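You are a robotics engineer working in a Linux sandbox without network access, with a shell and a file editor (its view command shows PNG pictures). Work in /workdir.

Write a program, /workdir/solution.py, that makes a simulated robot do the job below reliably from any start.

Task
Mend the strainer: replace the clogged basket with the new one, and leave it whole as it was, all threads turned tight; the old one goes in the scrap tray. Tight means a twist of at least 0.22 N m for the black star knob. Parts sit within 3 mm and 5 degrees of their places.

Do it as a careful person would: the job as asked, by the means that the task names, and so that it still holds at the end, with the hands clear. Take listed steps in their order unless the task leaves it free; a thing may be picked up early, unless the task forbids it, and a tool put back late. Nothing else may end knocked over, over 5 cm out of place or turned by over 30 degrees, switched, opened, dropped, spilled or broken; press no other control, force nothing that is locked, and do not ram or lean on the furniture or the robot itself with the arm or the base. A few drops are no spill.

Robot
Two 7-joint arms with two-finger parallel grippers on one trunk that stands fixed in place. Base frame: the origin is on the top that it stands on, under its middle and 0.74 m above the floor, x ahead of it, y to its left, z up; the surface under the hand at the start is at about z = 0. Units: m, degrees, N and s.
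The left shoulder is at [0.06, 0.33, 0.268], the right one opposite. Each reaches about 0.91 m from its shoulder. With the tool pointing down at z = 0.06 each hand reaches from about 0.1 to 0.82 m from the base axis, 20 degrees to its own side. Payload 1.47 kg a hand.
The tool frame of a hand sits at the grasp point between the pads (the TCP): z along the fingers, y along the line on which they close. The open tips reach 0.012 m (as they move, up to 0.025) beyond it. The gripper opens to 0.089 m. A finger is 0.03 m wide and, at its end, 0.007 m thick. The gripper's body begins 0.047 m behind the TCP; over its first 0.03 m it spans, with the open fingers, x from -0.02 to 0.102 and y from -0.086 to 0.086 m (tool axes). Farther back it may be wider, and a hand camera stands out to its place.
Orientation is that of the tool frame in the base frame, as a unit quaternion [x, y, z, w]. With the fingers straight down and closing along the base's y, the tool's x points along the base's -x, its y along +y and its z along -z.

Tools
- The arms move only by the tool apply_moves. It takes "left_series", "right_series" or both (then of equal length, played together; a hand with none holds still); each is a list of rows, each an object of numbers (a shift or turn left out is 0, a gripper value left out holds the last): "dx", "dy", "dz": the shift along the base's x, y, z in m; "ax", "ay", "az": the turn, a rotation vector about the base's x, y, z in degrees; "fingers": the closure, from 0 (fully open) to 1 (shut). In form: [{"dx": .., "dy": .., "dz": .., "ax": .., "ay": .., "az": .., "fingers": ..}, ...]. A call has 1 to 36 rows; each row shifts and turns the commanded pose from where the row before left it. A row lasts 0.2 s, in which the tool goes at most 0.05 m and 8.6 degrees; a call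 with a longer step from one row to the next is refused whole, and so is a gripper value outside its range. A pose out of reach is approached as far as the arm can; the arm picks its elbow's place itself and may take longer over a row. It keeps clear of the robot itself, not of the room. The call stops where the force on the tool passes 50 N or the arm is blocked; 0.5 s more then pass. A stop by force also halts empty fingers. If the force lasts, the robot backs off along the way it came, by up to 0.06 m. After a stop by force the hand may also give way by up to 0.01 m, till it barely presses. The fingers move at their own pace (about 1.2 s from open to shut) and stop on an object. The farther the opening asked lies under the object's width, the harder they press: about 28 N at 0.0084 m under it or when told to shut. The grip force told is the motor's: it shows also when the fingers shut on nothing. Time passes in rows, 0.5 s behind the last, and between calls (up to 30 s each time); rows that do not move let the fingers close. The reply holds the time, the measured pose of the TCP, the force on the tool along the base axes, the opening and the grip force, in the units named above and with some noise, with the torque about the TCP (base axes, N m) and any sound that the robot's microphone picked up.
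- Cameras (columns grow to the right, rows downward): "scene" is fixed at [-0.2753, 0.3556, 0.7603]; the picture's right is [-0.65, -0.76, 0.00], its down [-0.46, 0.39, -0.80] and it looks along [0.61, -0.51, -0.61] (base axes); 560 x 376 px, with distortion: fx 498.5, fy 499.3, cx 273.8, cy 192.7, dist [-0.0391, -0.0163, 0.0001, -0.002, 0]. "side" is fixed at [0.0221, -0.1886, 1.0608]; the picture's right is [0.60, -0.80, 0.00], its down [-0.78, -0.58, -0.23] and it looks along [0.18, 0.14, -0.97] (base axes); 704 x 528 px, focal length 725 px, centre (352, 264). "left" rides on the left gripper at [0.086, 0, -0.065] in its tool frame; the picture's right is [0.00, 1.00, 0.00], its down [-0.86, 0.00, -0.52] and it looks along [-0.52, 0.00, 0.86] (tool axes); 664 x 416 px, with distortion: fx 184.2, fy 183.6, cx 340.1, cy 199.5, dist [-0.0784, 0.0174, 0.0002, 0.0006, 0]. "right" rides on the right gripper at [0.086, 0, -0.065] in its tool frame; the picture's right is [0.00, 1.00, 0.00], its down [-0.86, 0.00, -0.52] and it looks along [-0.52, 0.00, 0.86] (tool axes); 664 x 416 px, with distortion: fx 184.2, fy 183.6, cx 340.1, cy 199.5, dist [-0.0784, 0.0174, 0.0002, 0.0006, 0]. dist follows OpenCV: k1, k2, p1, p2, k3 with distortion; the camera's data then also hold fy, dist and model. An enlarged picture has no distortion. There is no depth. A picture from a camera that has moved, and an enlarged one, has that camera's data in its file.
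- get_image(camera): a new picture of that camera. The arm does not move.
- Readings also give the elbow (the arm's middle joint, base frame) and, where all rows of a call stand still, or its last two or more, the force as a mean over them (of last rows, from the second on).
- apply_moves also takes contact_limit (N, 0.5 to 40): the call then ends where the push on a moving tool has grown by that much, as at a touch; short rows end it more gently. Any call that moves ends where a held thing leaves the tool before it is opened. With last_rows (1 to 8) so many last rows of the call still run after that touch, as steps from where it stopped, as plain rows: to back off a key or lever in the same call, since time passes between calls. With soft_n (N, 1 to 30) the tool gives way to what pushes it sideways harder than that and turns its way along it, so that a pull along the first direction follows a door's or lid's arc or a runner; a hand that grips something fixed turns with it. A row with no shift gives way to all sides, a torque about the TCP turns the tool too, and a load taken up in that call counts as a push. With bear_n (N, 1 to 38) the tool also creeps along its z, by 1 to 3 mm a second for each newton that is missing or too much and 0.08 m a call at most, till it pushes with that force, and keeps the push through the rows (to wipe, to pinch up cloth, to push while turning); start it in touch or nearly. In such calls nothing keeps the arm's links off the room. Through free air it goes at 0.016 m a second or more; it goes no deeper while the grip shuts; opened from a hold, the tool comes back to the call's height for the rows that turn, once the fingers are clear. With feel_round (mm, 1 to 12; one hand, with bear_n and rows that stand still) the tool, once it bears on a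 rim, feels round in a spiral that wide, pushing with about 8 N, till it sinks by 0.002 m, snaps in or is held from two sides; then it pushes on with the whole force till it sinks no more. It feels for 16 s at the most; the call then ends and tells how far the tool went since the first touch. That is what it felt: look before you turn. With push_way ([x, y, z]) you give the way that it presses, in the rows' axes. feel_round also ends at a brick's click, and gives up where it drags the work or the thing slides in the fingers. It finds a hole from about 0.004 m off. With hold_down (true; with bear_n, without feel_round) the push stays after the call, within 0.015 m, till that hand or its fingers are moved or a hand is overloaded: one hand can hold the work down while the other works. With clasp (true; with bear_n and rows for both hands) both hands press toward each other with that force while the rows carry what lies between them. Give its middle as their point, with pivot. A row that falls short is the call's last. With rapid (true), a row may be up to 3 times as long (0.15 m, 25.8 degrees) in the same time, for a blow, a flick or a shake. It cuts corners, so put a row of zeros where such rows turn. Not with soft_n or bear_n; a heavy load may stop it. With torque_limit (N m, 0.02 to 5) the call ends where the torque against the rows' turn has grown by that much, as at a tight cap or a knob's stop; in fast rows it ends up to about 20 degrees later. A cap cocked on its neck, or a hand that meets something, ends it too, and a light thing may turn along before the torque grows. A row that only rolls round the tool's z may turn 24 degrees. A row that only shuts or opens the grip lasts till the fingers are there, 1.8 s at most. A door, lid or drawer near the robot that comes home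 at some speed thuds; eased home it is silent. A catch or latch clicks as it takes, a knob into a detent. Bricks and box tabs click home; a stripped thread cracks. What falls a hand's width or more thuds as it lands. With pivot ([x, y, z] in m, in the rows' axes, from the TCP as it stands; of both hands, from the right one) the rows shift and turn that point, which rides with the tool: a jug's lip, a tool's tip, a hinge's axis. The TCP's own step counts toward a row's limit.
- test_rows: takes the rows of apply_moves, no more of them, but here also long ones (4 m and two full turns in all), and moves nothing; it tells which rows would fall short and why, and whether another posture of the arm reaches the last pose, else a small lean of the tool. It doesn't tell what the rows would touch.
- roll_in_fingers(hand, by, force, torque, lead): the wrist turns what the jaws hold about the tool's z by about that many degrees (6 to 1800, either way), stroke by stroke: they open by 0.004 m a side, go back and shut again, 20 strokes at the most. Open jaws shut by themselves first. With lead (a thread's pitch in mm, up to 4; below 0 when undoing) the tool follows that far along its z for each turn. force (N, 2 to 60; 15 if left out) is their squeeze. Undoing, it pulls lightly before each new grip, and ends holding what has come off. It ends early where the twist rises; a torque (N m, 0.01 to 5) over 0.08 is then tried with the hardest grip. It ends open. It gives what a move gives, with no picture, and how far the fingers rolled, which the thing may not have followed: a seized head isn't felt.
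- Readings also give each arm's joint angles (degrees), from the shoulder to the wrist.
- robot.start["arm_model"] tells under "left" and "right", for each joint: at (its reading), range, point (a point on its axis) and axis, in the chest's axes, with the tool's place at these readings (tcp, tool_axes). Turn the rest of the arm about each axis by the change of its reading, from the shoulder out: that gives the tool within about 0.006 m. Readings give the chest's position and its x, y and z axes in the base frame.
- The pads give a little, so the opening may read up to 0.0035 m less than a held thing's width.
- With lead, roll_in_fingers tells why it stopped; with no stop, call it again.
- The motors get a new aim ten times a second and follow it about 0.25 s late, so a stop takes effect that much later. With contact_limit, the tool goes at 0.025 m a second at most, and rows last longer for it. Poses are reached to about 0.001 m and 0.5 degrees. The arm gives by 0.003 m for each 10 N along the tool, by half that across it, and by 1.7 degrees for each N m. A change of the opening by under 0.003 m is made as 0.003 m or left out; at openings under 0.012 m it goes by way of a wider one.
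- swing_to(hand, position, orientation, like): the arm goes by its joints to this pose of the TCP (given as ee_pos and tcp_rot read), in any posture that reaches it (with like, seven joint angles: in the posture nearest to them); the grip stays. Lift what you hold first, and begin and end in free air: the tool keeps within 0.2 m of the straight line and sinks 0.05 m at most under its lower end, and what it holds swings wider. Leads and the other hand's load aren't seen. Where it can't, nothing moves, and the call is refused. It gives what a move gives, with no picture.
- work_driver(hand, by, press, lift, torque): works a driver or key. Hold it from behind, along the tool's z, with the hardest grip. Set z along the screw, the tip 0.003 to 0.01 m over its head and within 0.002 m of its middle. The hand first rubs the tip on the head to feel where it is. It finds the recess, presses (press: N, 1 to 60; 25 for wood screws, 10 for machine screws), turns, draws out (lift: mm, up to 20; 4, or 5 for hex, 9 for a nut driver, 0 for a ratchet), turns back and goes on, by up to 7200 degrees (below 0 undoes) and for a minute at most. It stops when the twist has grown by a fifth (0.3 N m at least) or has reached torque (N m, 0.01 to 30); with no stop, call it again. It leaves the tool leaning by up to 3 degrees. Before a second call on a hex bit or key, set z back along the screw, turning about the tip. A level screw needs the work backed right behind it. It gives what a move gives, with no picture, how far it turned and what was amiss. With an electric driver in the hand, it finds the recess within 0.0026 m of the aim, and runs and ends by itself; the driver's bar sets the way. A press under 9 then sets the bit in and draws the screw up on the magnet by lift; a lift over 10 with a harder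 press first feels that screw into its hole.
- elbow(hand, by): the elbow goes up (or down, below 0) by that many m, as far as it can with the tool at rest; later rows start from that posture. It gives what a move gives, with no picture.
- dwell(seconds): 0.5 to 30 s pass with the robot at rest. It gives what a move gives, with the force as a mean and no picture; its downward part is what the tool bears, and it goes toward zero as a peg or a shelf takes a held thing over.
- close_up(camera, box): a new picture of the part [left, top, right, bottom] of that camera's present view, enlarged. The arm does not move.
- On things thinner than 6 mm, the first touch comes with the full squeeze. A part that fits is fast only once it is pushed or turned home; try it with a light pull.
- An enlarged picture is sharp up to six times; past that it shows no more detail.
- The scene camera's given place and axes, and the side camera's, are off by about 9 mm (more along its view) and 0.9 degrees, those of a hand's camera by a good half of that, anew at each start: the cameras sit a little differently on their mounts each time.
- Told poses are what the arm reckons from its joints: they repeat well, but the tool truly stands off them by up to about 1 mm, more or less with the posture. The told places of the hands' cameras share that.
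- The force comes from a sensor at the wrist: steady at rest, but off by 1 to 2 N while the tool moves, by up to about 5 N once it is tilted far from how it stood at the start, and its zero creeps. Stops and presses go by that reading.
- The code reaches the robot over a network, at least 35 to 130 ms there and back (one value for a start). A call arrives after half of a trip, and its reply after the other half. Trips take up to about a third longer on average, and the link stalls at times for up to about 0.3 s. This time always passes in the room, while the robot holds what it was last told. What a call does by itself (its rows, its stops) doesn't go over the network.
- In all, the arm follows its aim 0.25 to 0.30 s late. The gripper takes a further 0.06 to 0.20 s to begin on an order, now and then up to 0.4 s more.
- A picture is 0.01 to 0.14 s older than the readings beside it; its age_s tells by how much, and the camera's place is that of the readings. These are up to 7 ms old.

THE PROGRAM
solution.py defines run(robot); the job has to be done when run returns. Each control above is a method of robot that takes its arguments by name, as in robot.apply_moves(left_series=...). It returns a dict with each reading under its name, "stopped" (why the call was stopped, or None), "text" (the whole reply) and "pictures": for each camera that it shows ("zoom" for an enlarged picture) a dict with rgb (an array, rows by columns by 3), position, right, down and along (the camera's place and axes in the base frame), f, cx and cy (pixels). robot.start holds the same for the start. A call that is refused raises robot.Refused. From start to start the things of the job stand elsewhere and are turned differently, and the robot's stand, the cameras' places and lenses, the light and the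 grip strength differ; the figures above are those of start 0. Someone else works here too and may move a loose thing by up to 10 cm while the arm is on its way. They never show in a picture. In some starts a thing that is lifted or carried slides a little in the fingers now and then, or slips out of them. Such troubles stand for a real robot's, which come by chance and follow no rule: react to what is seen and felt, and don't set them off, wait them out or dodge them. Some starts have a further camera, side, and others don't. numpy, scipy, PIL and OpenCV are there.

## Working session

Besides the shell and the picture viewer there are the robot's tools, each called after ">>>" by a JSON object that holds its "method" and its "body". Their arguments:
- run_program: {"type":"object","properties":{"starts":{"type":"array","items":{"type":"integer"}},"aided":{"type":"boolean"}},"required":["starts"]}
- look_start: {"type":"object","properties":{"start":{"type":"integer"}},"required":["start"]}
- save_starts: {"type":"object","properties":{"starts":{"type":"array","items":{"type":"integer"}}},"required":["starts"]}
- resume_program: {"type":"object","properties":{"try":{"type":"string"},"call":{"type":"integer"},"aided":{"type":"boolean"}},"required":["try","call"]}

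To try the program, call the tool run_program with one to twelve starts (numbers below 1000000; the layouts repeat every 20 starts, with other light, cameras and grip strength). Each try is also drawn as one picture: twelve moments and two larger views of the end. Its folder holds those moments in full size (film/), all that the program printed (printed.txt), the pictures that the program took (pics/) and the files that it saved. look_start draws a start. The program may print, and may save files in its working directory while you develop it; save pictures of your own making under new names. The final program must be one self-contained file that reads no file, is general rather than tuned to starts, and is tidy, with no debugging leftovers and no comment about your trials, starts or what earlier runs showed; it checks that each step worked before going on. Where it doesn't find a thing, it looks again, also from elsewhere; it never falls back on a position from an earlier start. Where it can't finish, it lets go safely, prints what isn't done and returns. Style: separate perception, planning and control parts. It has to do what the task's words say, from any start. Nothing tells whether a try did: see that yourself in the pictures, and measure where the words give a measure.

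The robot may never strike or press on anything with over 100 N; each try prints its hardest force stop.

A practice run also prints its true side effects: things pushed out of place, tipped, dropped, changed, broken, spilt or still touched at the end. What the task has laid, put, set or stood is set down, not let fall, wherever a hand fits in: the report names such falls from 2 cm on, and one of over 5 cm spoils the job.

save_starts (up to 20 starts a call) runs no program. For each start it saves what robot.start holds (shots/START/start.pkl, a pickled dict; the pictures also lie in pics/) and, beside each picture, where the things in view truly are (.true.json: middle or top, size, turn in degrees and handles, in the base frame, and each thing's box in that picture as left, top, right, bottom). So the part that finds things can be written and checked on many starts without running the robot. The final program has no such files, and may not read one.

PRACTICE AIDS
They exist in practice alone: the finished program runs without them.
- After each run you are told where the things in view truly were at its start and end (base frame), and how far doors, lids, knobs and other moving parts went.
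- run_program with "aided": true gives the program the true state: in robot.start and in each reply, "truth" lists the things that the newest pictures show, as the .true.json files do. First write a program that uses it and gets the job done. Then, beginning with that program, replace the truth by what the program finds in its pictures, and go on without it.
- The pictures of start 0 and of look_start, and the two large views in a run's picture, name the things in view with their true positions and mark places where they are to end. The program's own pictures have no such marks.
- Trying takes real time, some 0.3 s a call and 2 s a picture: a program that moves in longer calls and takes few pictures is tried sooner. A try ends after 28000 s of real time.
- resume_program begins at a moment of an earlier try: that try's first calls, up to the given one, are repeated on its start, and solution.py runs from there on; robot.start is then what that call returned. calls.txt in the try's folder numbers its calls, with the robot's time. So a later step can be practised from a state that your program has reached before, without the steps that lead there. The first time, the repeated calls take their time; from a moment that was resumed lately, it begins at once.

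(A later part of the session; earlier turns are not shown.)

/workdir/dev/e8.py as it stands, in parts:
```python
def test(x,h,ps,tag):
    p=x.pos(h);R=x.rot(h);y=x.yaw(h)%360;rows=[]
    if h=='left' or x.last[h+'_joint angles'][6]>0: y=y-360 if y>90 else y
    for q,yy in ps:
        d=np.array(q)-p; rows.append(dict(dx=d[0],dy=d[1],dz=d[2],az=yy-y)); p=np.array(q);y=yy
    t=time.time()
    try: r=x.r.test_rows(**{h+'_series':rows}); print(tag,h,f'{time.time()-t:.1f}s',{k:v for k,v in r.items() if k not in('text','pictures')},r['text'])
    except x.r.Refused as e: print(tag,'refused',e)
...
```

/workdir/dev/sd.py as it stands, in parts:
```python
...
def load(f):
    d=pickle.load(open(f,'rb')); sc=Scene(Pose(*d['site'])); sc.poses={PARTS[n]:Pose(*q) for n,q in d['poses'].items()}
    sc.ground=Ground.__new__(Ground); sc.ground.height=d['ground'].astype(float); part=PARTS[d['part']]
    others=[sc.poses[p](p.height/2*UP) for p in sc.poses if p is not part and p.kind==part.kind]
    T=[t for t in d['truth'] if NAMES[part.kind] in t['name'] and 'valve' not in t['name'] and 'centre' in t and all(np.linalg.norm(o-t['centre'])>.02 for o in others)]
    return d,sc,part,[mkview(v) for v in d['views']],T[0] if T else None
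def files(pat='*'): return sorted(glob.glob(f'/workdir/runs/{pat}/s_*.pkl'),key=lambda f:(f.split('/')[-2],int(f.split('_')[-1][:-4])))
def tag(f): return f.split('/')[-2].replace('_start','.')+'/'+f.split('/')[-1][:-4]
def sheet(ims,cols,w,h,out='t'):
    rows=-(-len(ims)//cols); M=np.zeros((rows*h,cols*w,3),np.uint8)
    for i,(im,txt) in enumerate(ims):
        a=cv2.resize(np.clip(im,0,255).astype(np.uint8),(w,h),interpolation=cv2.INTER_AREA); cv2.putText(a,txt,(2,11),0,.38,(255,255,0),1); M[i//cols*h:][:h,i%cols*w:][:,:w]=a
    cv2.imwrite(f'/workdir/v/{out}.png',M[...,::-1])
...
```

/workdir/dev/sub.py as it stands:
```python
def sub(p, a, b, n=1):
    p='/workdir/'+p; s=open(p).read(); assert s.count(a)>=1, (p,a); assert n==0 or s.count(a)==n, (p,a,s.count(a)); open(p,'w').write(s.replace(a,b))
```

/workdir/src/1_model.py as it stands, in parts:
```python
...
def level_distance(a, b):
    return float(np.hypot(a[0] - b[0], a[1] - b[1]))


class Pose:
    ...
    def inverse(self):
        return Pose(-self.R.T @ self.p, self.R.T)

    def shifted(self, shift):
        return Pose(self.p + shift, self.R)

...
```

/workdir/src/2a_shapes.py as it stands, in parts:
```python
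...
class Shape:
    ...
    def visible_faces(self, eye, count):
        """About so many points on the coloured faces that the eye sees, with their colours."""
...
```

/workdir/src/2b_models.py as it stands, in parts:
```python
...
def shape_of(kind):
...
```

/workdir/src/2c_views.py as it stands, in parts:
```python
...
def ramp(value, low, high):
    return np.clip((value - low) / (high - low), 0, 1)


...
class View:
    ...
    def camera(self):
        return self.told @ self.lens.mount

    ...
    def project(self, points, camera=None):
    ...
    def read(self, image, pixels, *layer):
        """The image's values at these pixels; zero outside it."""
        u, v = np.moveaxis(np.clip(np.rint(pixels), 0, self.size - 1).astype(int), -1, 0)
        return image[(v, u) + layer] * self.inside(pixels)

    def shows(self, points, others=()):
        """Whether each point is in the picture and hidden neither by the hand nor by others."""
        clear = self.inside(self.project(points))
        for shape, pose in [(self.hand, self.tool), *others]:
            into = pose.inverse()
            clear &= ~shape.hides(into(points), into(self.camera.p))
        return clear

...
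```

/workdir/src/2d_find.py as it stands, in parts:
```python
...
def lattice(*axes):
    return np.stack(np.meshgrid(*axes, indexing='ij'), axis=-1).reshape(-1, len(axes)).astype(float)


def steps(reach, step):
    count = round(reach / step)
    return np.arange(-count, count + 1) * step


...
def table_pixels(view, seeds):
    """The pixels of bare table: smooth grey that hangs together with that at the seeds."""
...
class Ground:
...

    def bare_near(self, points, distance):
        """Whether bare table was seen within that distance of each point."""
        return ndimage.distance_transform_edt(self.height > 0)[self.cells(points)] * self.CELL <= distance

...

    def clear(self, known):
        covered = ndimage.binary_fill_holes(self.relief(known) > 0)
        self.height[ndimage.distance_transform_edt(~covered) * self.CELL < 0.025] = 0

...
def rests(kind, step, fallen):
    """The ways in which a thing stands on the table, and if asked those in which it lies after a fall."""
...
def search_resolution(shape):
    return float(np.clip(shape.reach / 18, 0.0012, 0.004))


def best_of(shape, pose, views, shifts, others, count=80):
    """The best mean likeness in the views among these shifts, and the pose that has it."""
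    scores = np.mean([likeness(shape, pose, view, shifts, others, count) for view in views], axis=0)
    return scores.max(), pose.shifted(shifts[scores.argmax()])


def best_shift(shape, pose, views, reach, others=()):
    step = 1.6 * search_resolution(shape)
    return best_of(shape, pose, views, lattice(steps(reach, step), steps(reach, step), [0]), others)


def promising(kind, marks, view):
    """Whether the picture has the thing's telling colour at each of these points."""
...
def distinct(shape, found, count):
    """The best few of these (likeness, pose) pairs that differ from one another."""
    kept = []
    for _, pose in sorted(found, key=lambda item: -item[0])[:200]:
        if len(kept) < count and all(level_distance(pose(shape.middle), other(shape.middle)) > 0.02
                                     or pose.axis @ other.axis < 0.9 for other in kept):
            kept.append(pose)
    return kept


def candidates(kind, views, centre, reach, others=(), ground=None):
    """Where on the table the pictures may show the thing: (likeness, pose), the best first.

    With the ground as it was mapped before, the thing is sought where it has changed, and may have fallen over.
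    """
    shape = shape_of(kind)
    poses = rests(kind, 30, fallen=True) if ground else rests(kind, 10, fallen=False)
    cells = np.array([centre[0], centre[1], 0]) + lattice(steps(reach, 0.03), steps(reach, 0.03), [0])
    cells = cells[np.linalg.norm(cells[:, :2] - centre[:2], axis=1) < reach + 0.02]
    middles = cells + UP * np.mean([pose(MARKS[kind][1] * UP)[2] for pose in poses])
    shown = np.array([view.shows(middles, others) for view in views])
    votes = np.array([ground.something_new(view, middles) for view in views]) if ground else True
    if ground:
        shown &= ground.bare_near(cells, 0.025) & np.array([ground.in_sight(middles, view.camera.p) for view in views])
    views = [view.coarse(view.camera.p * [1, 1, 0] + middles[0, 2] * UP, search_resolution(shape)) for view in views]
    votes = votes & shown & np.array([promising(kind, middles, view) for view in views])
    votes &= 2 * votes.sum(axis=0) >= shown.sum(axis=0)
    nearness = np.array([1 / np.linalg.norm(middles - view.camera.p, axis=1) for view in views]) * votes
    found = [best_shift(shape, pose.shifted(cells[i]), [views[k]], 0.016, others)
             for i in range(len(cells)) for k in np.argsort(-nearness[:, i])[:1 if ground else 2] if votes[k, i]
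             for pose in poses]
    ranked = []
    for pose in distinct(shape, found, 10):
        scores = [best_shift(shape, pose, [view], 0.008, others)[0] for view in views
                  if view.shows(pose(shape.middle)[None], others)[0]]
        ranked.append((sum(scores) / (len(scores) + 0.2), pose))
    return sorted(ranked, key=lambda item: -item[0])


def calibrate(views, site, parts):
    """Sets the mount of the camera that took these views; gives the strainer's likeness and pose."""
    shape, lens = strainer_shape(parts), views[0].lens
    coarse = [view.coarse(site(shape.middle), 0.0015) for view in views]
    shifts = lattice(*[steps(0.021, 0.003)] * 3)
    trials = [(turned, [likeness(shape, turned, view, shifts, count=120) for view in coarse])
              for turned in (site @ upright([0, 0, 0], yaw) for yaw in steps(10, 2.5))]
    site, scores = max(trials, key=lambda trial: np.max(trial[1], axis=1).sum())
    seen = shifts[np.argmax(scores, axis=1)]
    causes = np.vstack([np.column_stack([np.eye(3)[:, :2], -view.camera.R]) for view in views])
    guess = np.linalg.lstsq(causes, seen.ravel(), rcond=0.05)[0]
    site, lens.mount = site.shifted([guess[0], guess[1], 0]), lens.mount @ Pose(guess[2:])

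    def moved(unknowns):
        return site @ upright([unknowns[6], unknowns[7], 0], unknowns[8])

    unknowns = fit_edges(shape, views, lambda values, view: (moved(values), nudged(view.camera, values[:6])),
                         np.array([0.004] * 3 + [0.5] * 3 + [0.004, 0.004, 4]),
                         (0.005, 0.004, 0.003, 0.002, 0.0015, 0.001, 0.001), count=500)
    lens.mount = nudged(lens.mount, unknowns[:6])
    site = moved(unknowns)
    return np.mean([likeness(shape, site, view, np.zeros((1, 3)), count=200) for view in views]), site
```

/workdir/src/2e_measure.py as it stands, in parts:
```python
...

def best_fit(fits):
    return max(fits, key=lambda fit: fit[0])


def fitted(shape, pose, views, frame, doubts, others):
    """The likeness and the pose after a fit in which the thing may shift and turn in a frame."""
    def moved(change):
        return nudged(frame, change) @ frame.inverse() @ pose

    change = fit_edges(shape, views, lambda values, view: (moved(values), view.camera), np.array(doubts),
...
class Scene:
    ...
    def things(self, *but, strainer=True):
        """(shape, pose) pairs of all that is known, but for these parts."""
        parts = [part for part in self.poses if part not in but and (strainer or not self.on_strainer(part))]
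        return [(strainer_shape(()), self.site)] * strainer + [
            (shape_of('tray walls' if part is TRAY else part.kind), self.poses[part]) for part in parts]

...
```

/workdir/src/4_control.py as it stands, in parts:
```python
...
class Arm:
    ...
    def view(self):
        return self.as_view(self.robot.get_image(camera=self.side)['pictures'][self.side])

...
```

```bash
cd /workdir && cat > /tmp/b.py <<'E'
exec(open('/workdir/dev/sd.py').read())
last=set(); ims=[]
for f in files('015*'):
    d,sc,part,V,T=load(f)
    if T is None or T['centre'][2]>.07 or part.kind!='knob': continue
    key=(f.split('/')[-2],part.name,tuple(np.round(T['centre'],2)))
    if key in last or len(V)>1: continue
    last.add(key); c=np.array(T['centre']); t=time.time(); sh=shape_of(part.kind)
    C=[(s,p) for s,p in candidates(part.kind,V,d['centre'],d['reach'],sc.things(part),sc.ground)]
    hit=[level_distance(p(sh.middle),c)<.025 for s,p in C]
    print(tag(f)[4:],part.kind,T['tilt'],len(V),f'{time.time()-t:.0f}s','rank',hit.index(True) if any(hit) else '-', [round(float(s),2) for s,p in C[:5]], 'd %.2f'%level_distance(c,d['centre']))
    v=V[-1]; im=v.rgb.copy()
    cv2.circle(im,tuple(v.project(c).astype(int).tolist()),16,(0,255,0),1)
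    for s,p in C[:6]: cv2.circle(im,tuple(v.project(p(sh.middle)).astype(int).tolist()),10,(255,0,255),1)
    ims.append((im,tag(f)))
sheet(ims[:6],2,664,416)
E
OMP_NUM_THREADS=1 timeout 500 python3 /tmp/b.py
```

```text
11/s_325 knob 0 1 9s rank 0 [0.41, 0.34, 0.32, 0.27, 0.24] d 0.02
11/s_650 knob 180 1 7s rank 1 [0.39, 0.33, 0.27, 0.26, 0.23] d 0.13
11/s_692 knob 90 1 9s rank - [0.47, 0.38, 0.34, 0.32, 0.3] d 0.01
7/s_724 knob 180 1 10s rank - [0.43, 0.43, 0.39, 0.38, 0.33] d 0.23
7/s_1089 knob 90 1 10s rank - [0.37, 0.35, 0.32, 0.32, 0.3] d 0.01
7/s_1136 knob 55 1 7s rank 3 [0.42, 0.42, 0.39, 0.32, 0.31] d 0.01
9/s_737 knob 90 1 3s rank 1 [0.29, 0.28, 0.24, 0.23, 0.0] d 0.09
9/s_949 knob 90 1 6s rank - [0.47, 0.42, 0.39, 0.37, 0.3] d 0.29
```

View /workdir/v/t.png

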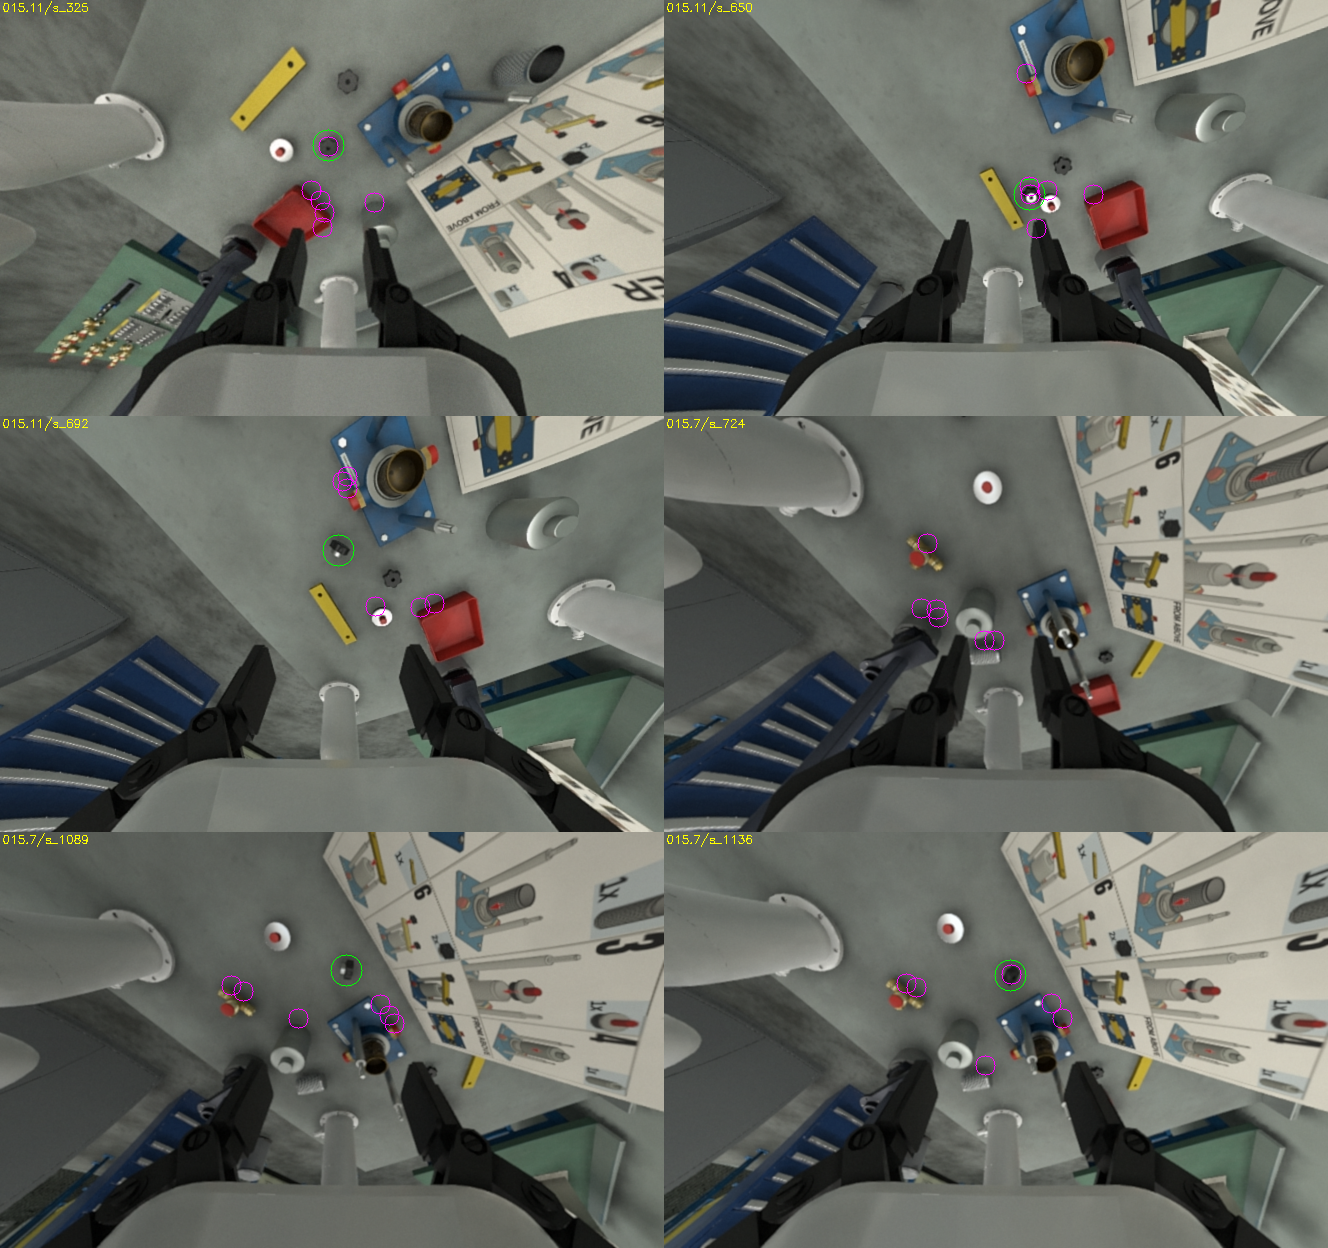

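```bash
cd /workdir && cat > /tmp/e.py <<'E'
import sys; sys.path.insert(0,'/workdir/dev')
from sub import sub
f='src/2d_find.py'
s=open('/workdir/'+f).read()
a=s.index('    def bare_near('); b=s.index('    def clear(self, known)')
s=s[:a]+'''    def bare_from(self, spots, eye):
        """Whether the table was bare at each spot, with nothing standing between it and the eye."""
        rays = spots[:, None] + np.linspace(0, 0.9, 24)[:, None] * (eye - spots)[:, None]
        return np.all(self.height[self.cells(rays)] <= rays[..., 2], axis=1)

'''+s[b:]
a=s.index('def candidates('); b=s.index('def calibrate(')
s=s[:a]+'''def candidates(kind, views, centre, reach, others=()):
    """Where the pictures may show the thing standing on the table: (likeness, pose), the best first."""
    shape = shape_of(kind)
    cells = centre * (1 - UP) + lattice(steps(reach, 0.03), steps(reach, 0.03), [0])
    cells = cells[np.linalg.norm(cells[:, :2] - centre[:2], axis=1) < reach + 0.02]
    marks = cells + MARKS[kind][1] * UP
    shown = np.array([view.shows(marks, others) for view in views])
    views = [view.coarse(view.camera.p * (1 - UP) + marks[0] * UP, search_resolution(shape)) for view in views]
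    votes = shown & np.array([promising(kind, marks, view) for view in views])
    votes &= 2 * votes.sum(axis=0) >= shown.sum(axis=0)
    nearness = np.array([1 / np.linalg.norm(marks - view.camera.p, axis=1) for view in views]) * votes
    found = [best_shift(shape, pose.shifted(cells[i]), [views[k]], 0.016, others)
             for i in range(len(cells)) for k in np.argsort(-nearness[:, i])[:2] if votes[k, i]
             for pose in rests(kind, 10, fallen=False)]
    ranked = []
    for pose in distinct(shape, found, 10):
        scores = [best_shift(shape, pose, [view], 0.008, others)[0] for view in views
                  if view.shows(pose(shape.middle)[None], others)[0]]
        ranked.append((sum(scores) / (len(scores) + 0.2), pose))
    return best_first(ranked)


def changed_patches(view, ground, known, centre, reach):
    """The patches (arrays of spots) where the picture should show bare table but shows something else."""
    offsets = steps(reach, ground.CELL)
    spots = centre * (1 - UP) + lattice(offsets, offsets, [0])
    bare = ground.bare_from(spots, view.camera.p) & view.shows(spots, known)
    changed = bare & ~view.read(table_pixels(view, spots[bare]), view.project(spots))
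    labels, count = ndimage.label(ndimage.binary_opening(changed.reshape(len(offsets), -1), np.ones((4, 4))))
    return [spots[labels.ravel() == label] for label in range(1, count + 1)]


def newcomers(kind, view, ground, known, centre, reach):
    """Where the thing may have got to, standing or fallen: (promise, pose), the best first."""
    shape, eye, found = shape_of(kind), view.camera.p, []
    for patch in changed_patches(view, ground, known, centre, reach):
        spot = patch.mean(axis=0)
        coarse = view.coarse(spot, search_resolution(shape))
        score, pose = best_fit(
            best_shift(shape, pose.shifted((spot + (eye - spot) * pose(shape.middle)[2] / eye[2]) * (1 - UP)),
                       [coarse], max(0.01, shape.reach / 2), known) for pose in rests(kind, 30, fallen=True))
        faces = pose(shape.visible_faces(pose.inverse()(eye), 40)[0])
        shadow = faces - (eye - faces) * faces[:, 2:] / (eye[2] - faces[:, 2:])
        overlap = np.mean(np.linalg.norm(shadow[:, None] - patch, axis=2).min(axis=1) < ground.CELL)
        found.append((score * overlap, pose))
    return best_first(found)


'''+s[b:]
s=s.replace('''def best_of(shape''','''def best_fit(fits):
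    return max(fits, key=lambda fit: fit[0])


def best_first(fits):
    return sorted(fits, key=lambda fit: -fit[0])


def best_of(shape''',1).replace("sorted(found, key=lambda item: -item[0])[:200]","best_first(found)[:200]")
open('/workdir/'+f,'w').write(s)
sub('src/2e_measure.py','''def best_fit(fits):
    return max(fits, key=lambda fit: fit[0])


''','')
E
python3 /tmp/e.py
cat > /tmp/a.py <<'E'
exec(open('/workdir/dev/sd.py').read())
last=set(); ims=[]
for f in files('015*'):
    d,sc,part,V,T=load(f)
    if T is None or T['centre'][2]>.07: continue
    key=(f.split('/')[-2],part.name,tuple(np.round(T['centre'],2)),len(V))
    if key in last or len(V)>2: continue
    last.add(key); c=np.array(T['centre']); t=time.time(); sh=shape_of(part.kind)
    C=newcomers(part.kind,V[-1],sc.ground,sc.things(part),d['centre'],.35)
    hit=[level_distance(p(sh.middle),c)<.025 for s,p in C]
    print(tag(f)[4:],part.kind,T['tilt'],len(V),f'{time.time()-t:.0f}s',len(C),'rank',hit.index(True) if any(hit) else '-', 'true %.2f'%max([s for (s,p),h in zip(C,hit) if h],default=0),'false %.2f'%max([s for (s,p),h in zip(C,hit) if not h],default=0), 'd %.2f'%level_distance(c,d['centre']))
    if not any(hit[:1]):
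        v=V[-1]; im=v.rgb.copy()
        for P in changed_patches(v,sc.ground,sc.things(part),d['centre'],.35):
            u=v.project(P).round().astype(int); im[u[:,1],u[:,0]]=(255,0,255)
        cv2.circle(im,tuple(v.project(c).astype(int).tolist()),16,(0,255,0),1); ims.append((im,tag(f)+part.kind))
sheet(ims[:12],3,554,347)
E
OMP_NUM_THREADS=1 timeout 560 python3 /tmp/a.py
```

```text
11/s_298 plug 0 1 2s 10 rank 0 true 0.73 false 0.20 d 0.03
11/s_325 knob 0 1 2s 12 rank 0 true 0.49 false 0.18 d 0.02
11/s_354 bell 0 1 1s 14 rank 0 true 0.57 false 0.09 d 0.06
11/s_378 new basket 0 1 1s 11 rank 10 true nan false 0.13 d 0.08
11/s_387 new basket 0 2 1s 9 rank 0 true 0.53 false 0.19 d 0.08
11/s_473 new basket 180 1 1s 9 rank 0 true 0.40 false 0.06 d 0.14
11/s_482 new basket 180 2 1s 8 rank 0 true 0.28 false 0.19 d 0.14
11/s_616 bar 0 1 1s 8 rank 0 true 0.67 false 0.00 d 0.03
11/s_624 bar 0 2 1s 12 rank 0 true 0.66 false 0.00 d 0.03
11/s_650 knob 180 1 2s 12 rank 1 true 0.40 false 0.52 d 0.13
11/s_657 knob 180 2 4s 20 rank - true 0.00 false 0.33 d 0.13
11/s_692 knob 90 1 4s 17 rank 1 true 0.38 false 0.45 d 0.01
11/s_747 knob 90 2 3s 15 rank 0 true 0.35 false 0.30 d 0.01
11/s_899 plug 0 2 3s 17 rank 0 true 0.88 false 0.22 d 0.02
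11/s_1049 bell 0 2 2s 19 rank 0 true 0.55 false 0.09 d 0.00
11/s_1300 bell 90 1 1s 15 rank 0 true 0.45 false 0.06 d 0.07
11/s_1367 bell 90 2 1s 18 rank 0 true 0.50 false 0.09 d 0.07
7/s_302 new basket 90 1 1s 10 rank 0 true 0.44 false 0.08 d 0.05
7/s_311 new basket 90 2 2s 19 rank 0 true 0.46 false 0.13 d 0.05
7/s_692 bar 0 1 1s 11 rank 0 true 0.70 false 0.03 d 0.02
7/s_698 bar 0 2 1s 7 rank 0 true 0.74 false 0.04 d 0.02
7/s_724 knob 180 1 3s 16 rank - true 0.00 false 0.45 d 0.23
7/s_731 knob 180 2 4s 18 rank 2 true 0.36 false 0.42 d 0.23
7/s_1089 knob 90 1 4s 25 rank 4 true 0.30 false 0.55 d 0.01
7/s_1095 knob 90 2 3s 14 rank 3 true 0.26 false 0.34 d 0.01
7/s_1136 knob 55 1 5s 25 rank 2 true 0.38 false 0.50 d 0.01
7/s_1141 knob 55 2 3s 17 rank 1 true 0.36 false 0.36 d 0.01
9/s_341 new basket 90 1 1s 6 rank 0 true 0.43 false 0.08 d 0.05
9/s_462 new basket 90 1 1s 6 rank 0 true 0.49 false 0.07 d 0.05
9/s_471 new basket 90 2 1s 10 rank 0 true 0.45 false 0.19 d 0.05
9/s_648 new basket 0 1 1s 7 rank 0 true 0.29 false 0.09 d 0.02
9/s_703 bar 0 1 1s 9 rank 0 true 0.60 false 0.00 d 0.02
9/s_711 bar 0 2 1s 12 rank 0 true 0.61 false 0.01 d 0.02
9/s_737 knob 90 1 2s 12 rank 0 true 0.28 false 0.18 d 0.09
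9/s_742 knob 90 2 3s 15 rank 0 true 0.31 false 0.27 d 0.09
9/s_949 knob 90 1 2s 13 rank - true 0.00 false 0.43 d 0.29
9/s_957 knob 90 2 3s 18 rank 0 true 0.31 false 0.29 d 0.29
numpy/_core/fromnumeric.py:3860: RuntimeWarning: Mean of empty slice.
  return _methods._mean(a, axis=axis, dtype=dtype,
numpy/_core/_methods.py:144: RuntimeWarning: invalid value encountered in scalar divide
  ret = ret.dtype.type(ret / rcount)
```

View /workdir/v/t.png

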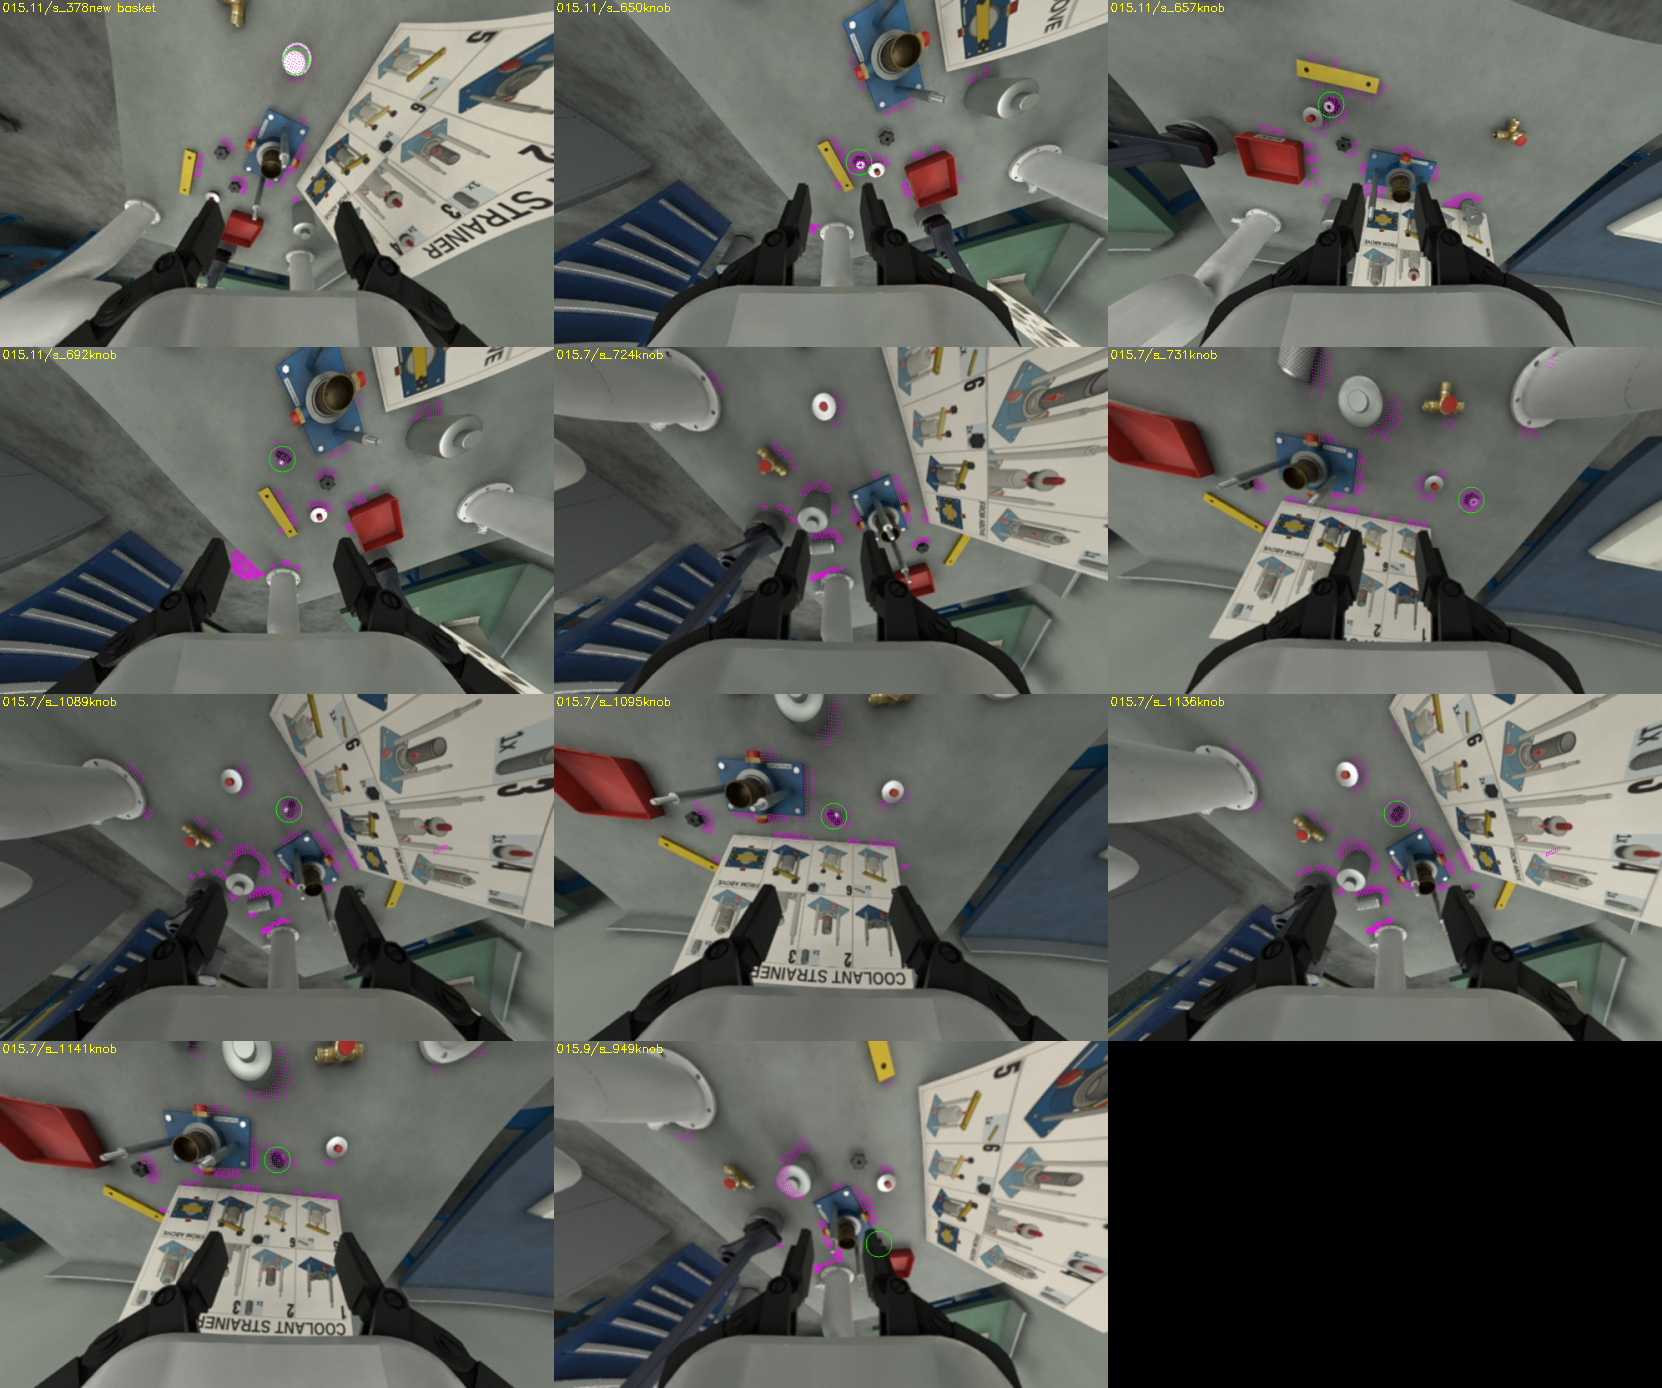

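```bash
cd /workdir && cat > /tmp/e.py <<'E'
f='/workdir/src/2d_find.py'
s=open(f).read()
a=s.index('def changed_patches('); b=s.index('def calibrate(')
s=s[:a]+'''def newcomers(view, ground, known, centre, reach):
    """Where the picture shows sharp edges though the table was bare there: (amount, spot), the most first."""
    offsets = steps(reach, ground.CELL)
    spots = centre * (1 - UP) + lattice(offsets, offsets, [0])
    bare = (ground.bare_from(spots, view.camera.p) & view.shows(spots, known)).reshape(len(offsets), -1)
    blur = view.camera.inverse()(spots)[:, 2] / view.focal[0] * np.linalg.norm(view.camera.p - spots, axis=1) / view.camera.p[2]
    clear = ndimage.distance_transform_edt(bare).ravel() * ground.CELL > 0.004 + 3 * blur
    slopes = view.read(ndimage.maximum_filter(view.slopes[..., 0], 3), view.project(spots))
    sharp = (clear * ramp(np.sqrt(slopes), 0.035, 0.08)).reshape(bare.shape)
    labels, count = ndimage.label(ndimage.binary_dilation(sharp > 0, iterations=3))
    patches = [sharp.ravel() * (labels.ravel() == label) for label in range(1, count + 1)]
    return best_first((patch.sum() * ground.CELL ** 2, patch @ spots / patch.sum()) for patch in patches)


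'''+s[b:]
open(f,'w').write(s)
E
python3 /tmp/e.py
cat > /tmp/a.py <<'E'
exec(open('/workdir/dev/sd.py').read())
last=set(); ims=[]
for f in files('015*'):
    d,sc,part,V,T=load(f)
    if T is None or T['centre'][2]>.07: continue
    key=(f.split('/')[-2],part.name,tuple(np.round(T['centre'],2)),len(V))
    if key in last or len(V)>3: continue
    last.add(key); c=np.array(T['centre']); t=time.time(); sh=shape_of(part.kind); v=V[-1]; eye=v.camera.p
    C=newcomers(v,sc.ground,sc.things(part),d['centre'],.35)
    dist=[level_distance(p+(eye-p)*c[2]/eye[2],c) for s,p in C]; hit=[x<.035 for x in dist]
    print(tag(f)[4:],part.kind,T['tilt'],len(V),f'{time.time()-t:.1f}s',len(C),'rank',hit.index(True) if any(hit) else '-', 'off %.3f'%min(dist,default=9),'true %.1f'%max([s*1e4 for (s,p),h in zip(C,hit) if h],default=0),'false %.1f'%max([s*1e4 for (s,p),h in zip(C,hit) if not h],default=0), 'd %.2f'%level_distance(c,d['centre']))
    if not any(hit[:1]):
        im=v.rgb.copy()
        for s,p in C[:4]: cv2.circle(im,tuple(v.project(p).astype(int).tolist()),10,(255,0,255),1)
        cv2.circle(im,tuple(v.project(c).astype(int).tolist()),16,(0,255,0),1); ims.append((im,tag(f)+part.kind))
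sheet(ims[:12],3,554,347)
E
OMP_NUM_THREADS=1 timeout 560 python3 /tmp/a.py
```

```text
11/s_298 plug 0 1 0.1s 13 rank 0 off 0.006 true 21.9 false 2.3 d 0.03
11/s_325 knob 0 1 0.1s 11 rank 0 off 0.019 true 23.2 false 5.9 d 0.02
11/s_354 bell 0 1 0.1s 12 rank 0 off 0.002 true 50.5 false 3.3 d 0.06
11/s_378 new basket 0 1 0.1s 12 rank 0 off 0.005 true 27.0 false 3.5 d 0.08
11/s_387 new basket 0 2 0.1s 8 rank 0 off 0.019 true 44.1 false 4.9 d 0.08
11/s_473 new basket 180 1 0.1s 8 rank 0 off 0.018 true 12.0 false 3.5 d 0.14
11/s_482 new basket 180 2 0.1s 8 rank 0 off 0.018 true 21.9 false 2.6 d 0.14
11/s_616 bar 0 1 0.1s 14 rank 0 off 0.005 true 61.0 false 7.2 d 0.03
11/s_624 bar 0 2 0.1s 12 rank 0 off 0.002 true 58.2 false 2.5 d 0.03
11/s_650 knob 180 1 0.1s 8 rank 0 off 0.005 true 24.4 false 2.9 d 0.13
11/s_657 knob 180 2 0.1s 9 rank 0 off 0.005 true 23.5 false 0.8 d 0.13
11/s_692 knob 90 1 0.1s 22 rank 0 off 0.004 true 15.6 false 7.6 d 0.01
11/s_747 knob 90 2 0.1s 18 rank 0 off 0.006 true 15.5 false 15.2 d 0.01
11/s_899 plug 0 2 0.1s 13 rank 0 off 0.002 true 27.9 false 11.7 d 0.02
11/s_1049 bell 0 2 0.1s 11 rank 0 off 0.010 true 49.2 false 7.3 d 0.00
11/s_1300 bell 90 1 0.1s 13 rank 0 off 0.012 true 48.7 false 3.7 d 0.07
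11/s_1367 bell 90 2 0.1s 11 rank 0 off 0.010 true 66.9 false 7.9 d 0.07
7/s_302 new basket 90 1 0.1s 13 rank 0 off 0.005 true 34.3 false 4.8 d 0.05
7/s_311 new basket 90 2 0.1s 21 rank 0 off 0.002 true 30.4 false 3.6 d 0.05
7/s_692 bar 0 1 0.1s 4 rank 0 off 0.002 true 64.0 false 3.5 d 0.02
7/s_698 bar 0 2 0.1s 6 rank 0 off 0.001 true 57.3 false 3.4 d 0.02
7/s_724 knob 180 1 0.1s 23 rank - off 0.094 true 0.0 false 13.5 d 0.23
7/s_731 knob 180 2 0.1s 16 rank 0 off 0.001 true 24.9 false 5.9 d 0.23
7/s_1089 knob 90 1 0.1s 20 rank 0 off 0.002 true 14.5 false 4.8 d 0.01
7/s_1095 knob 90 2 0.1s 12 rank 0 off 0.006 true 18.4 false 4.6 d 0.01
7/s_1136 knob 55 1 0.1s 19 rank 0 off 0.017 true 19.9 false 5.3 d 0.01
7/s_1141 knob 55 2 0.1s 14 rank 0 off 0.002 true 18.3 false 4.1 d 0.01
9/s_341 new basket 90 1 0.1s 9 rank 0 off 0.002 true 31.3 false 3.2 d 0.05
9/s_462 new basket 90 1 0.1s 10 rank 0 off 0.005 true 31.5 false 7.3 d 0.05
9/s_471 new basket 90 2 0.1s 8 rank 0 off 0.001 true 31.7 false 7.8 d 0.05
9/s_648 new basket 0 1 0.1s 14 rank 0 off 0.009 true 29.9 false 4.8 d 0.02
9/s_703 bar 0 1 0.1s 10 rank 0 off 0.002 true 63.6 false 3.8 d 0.02
9/s_711 bar 0 2 0.1s 10 rank 0 off 0.004 true 58.5 false 2.6 d 0.02
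9/s_737 knob 90 1 0.1s 11 rank 0 off 0.014 true 11.4 false 2.2 d 0.09
9/s_742 knob 90 2 0.1s 11 rank 0 off 0.008 true 15.1 false 3.5 d 0.09
9/s_949 knob 90 1 0.1s 16 rank - off 0.098 true 0.0 false 19.8 d 0.29
9/s_957 knob 90 2 0.1s 17 rank 1 off 0.013 true 12.4 false 16.9 d 0.29
```

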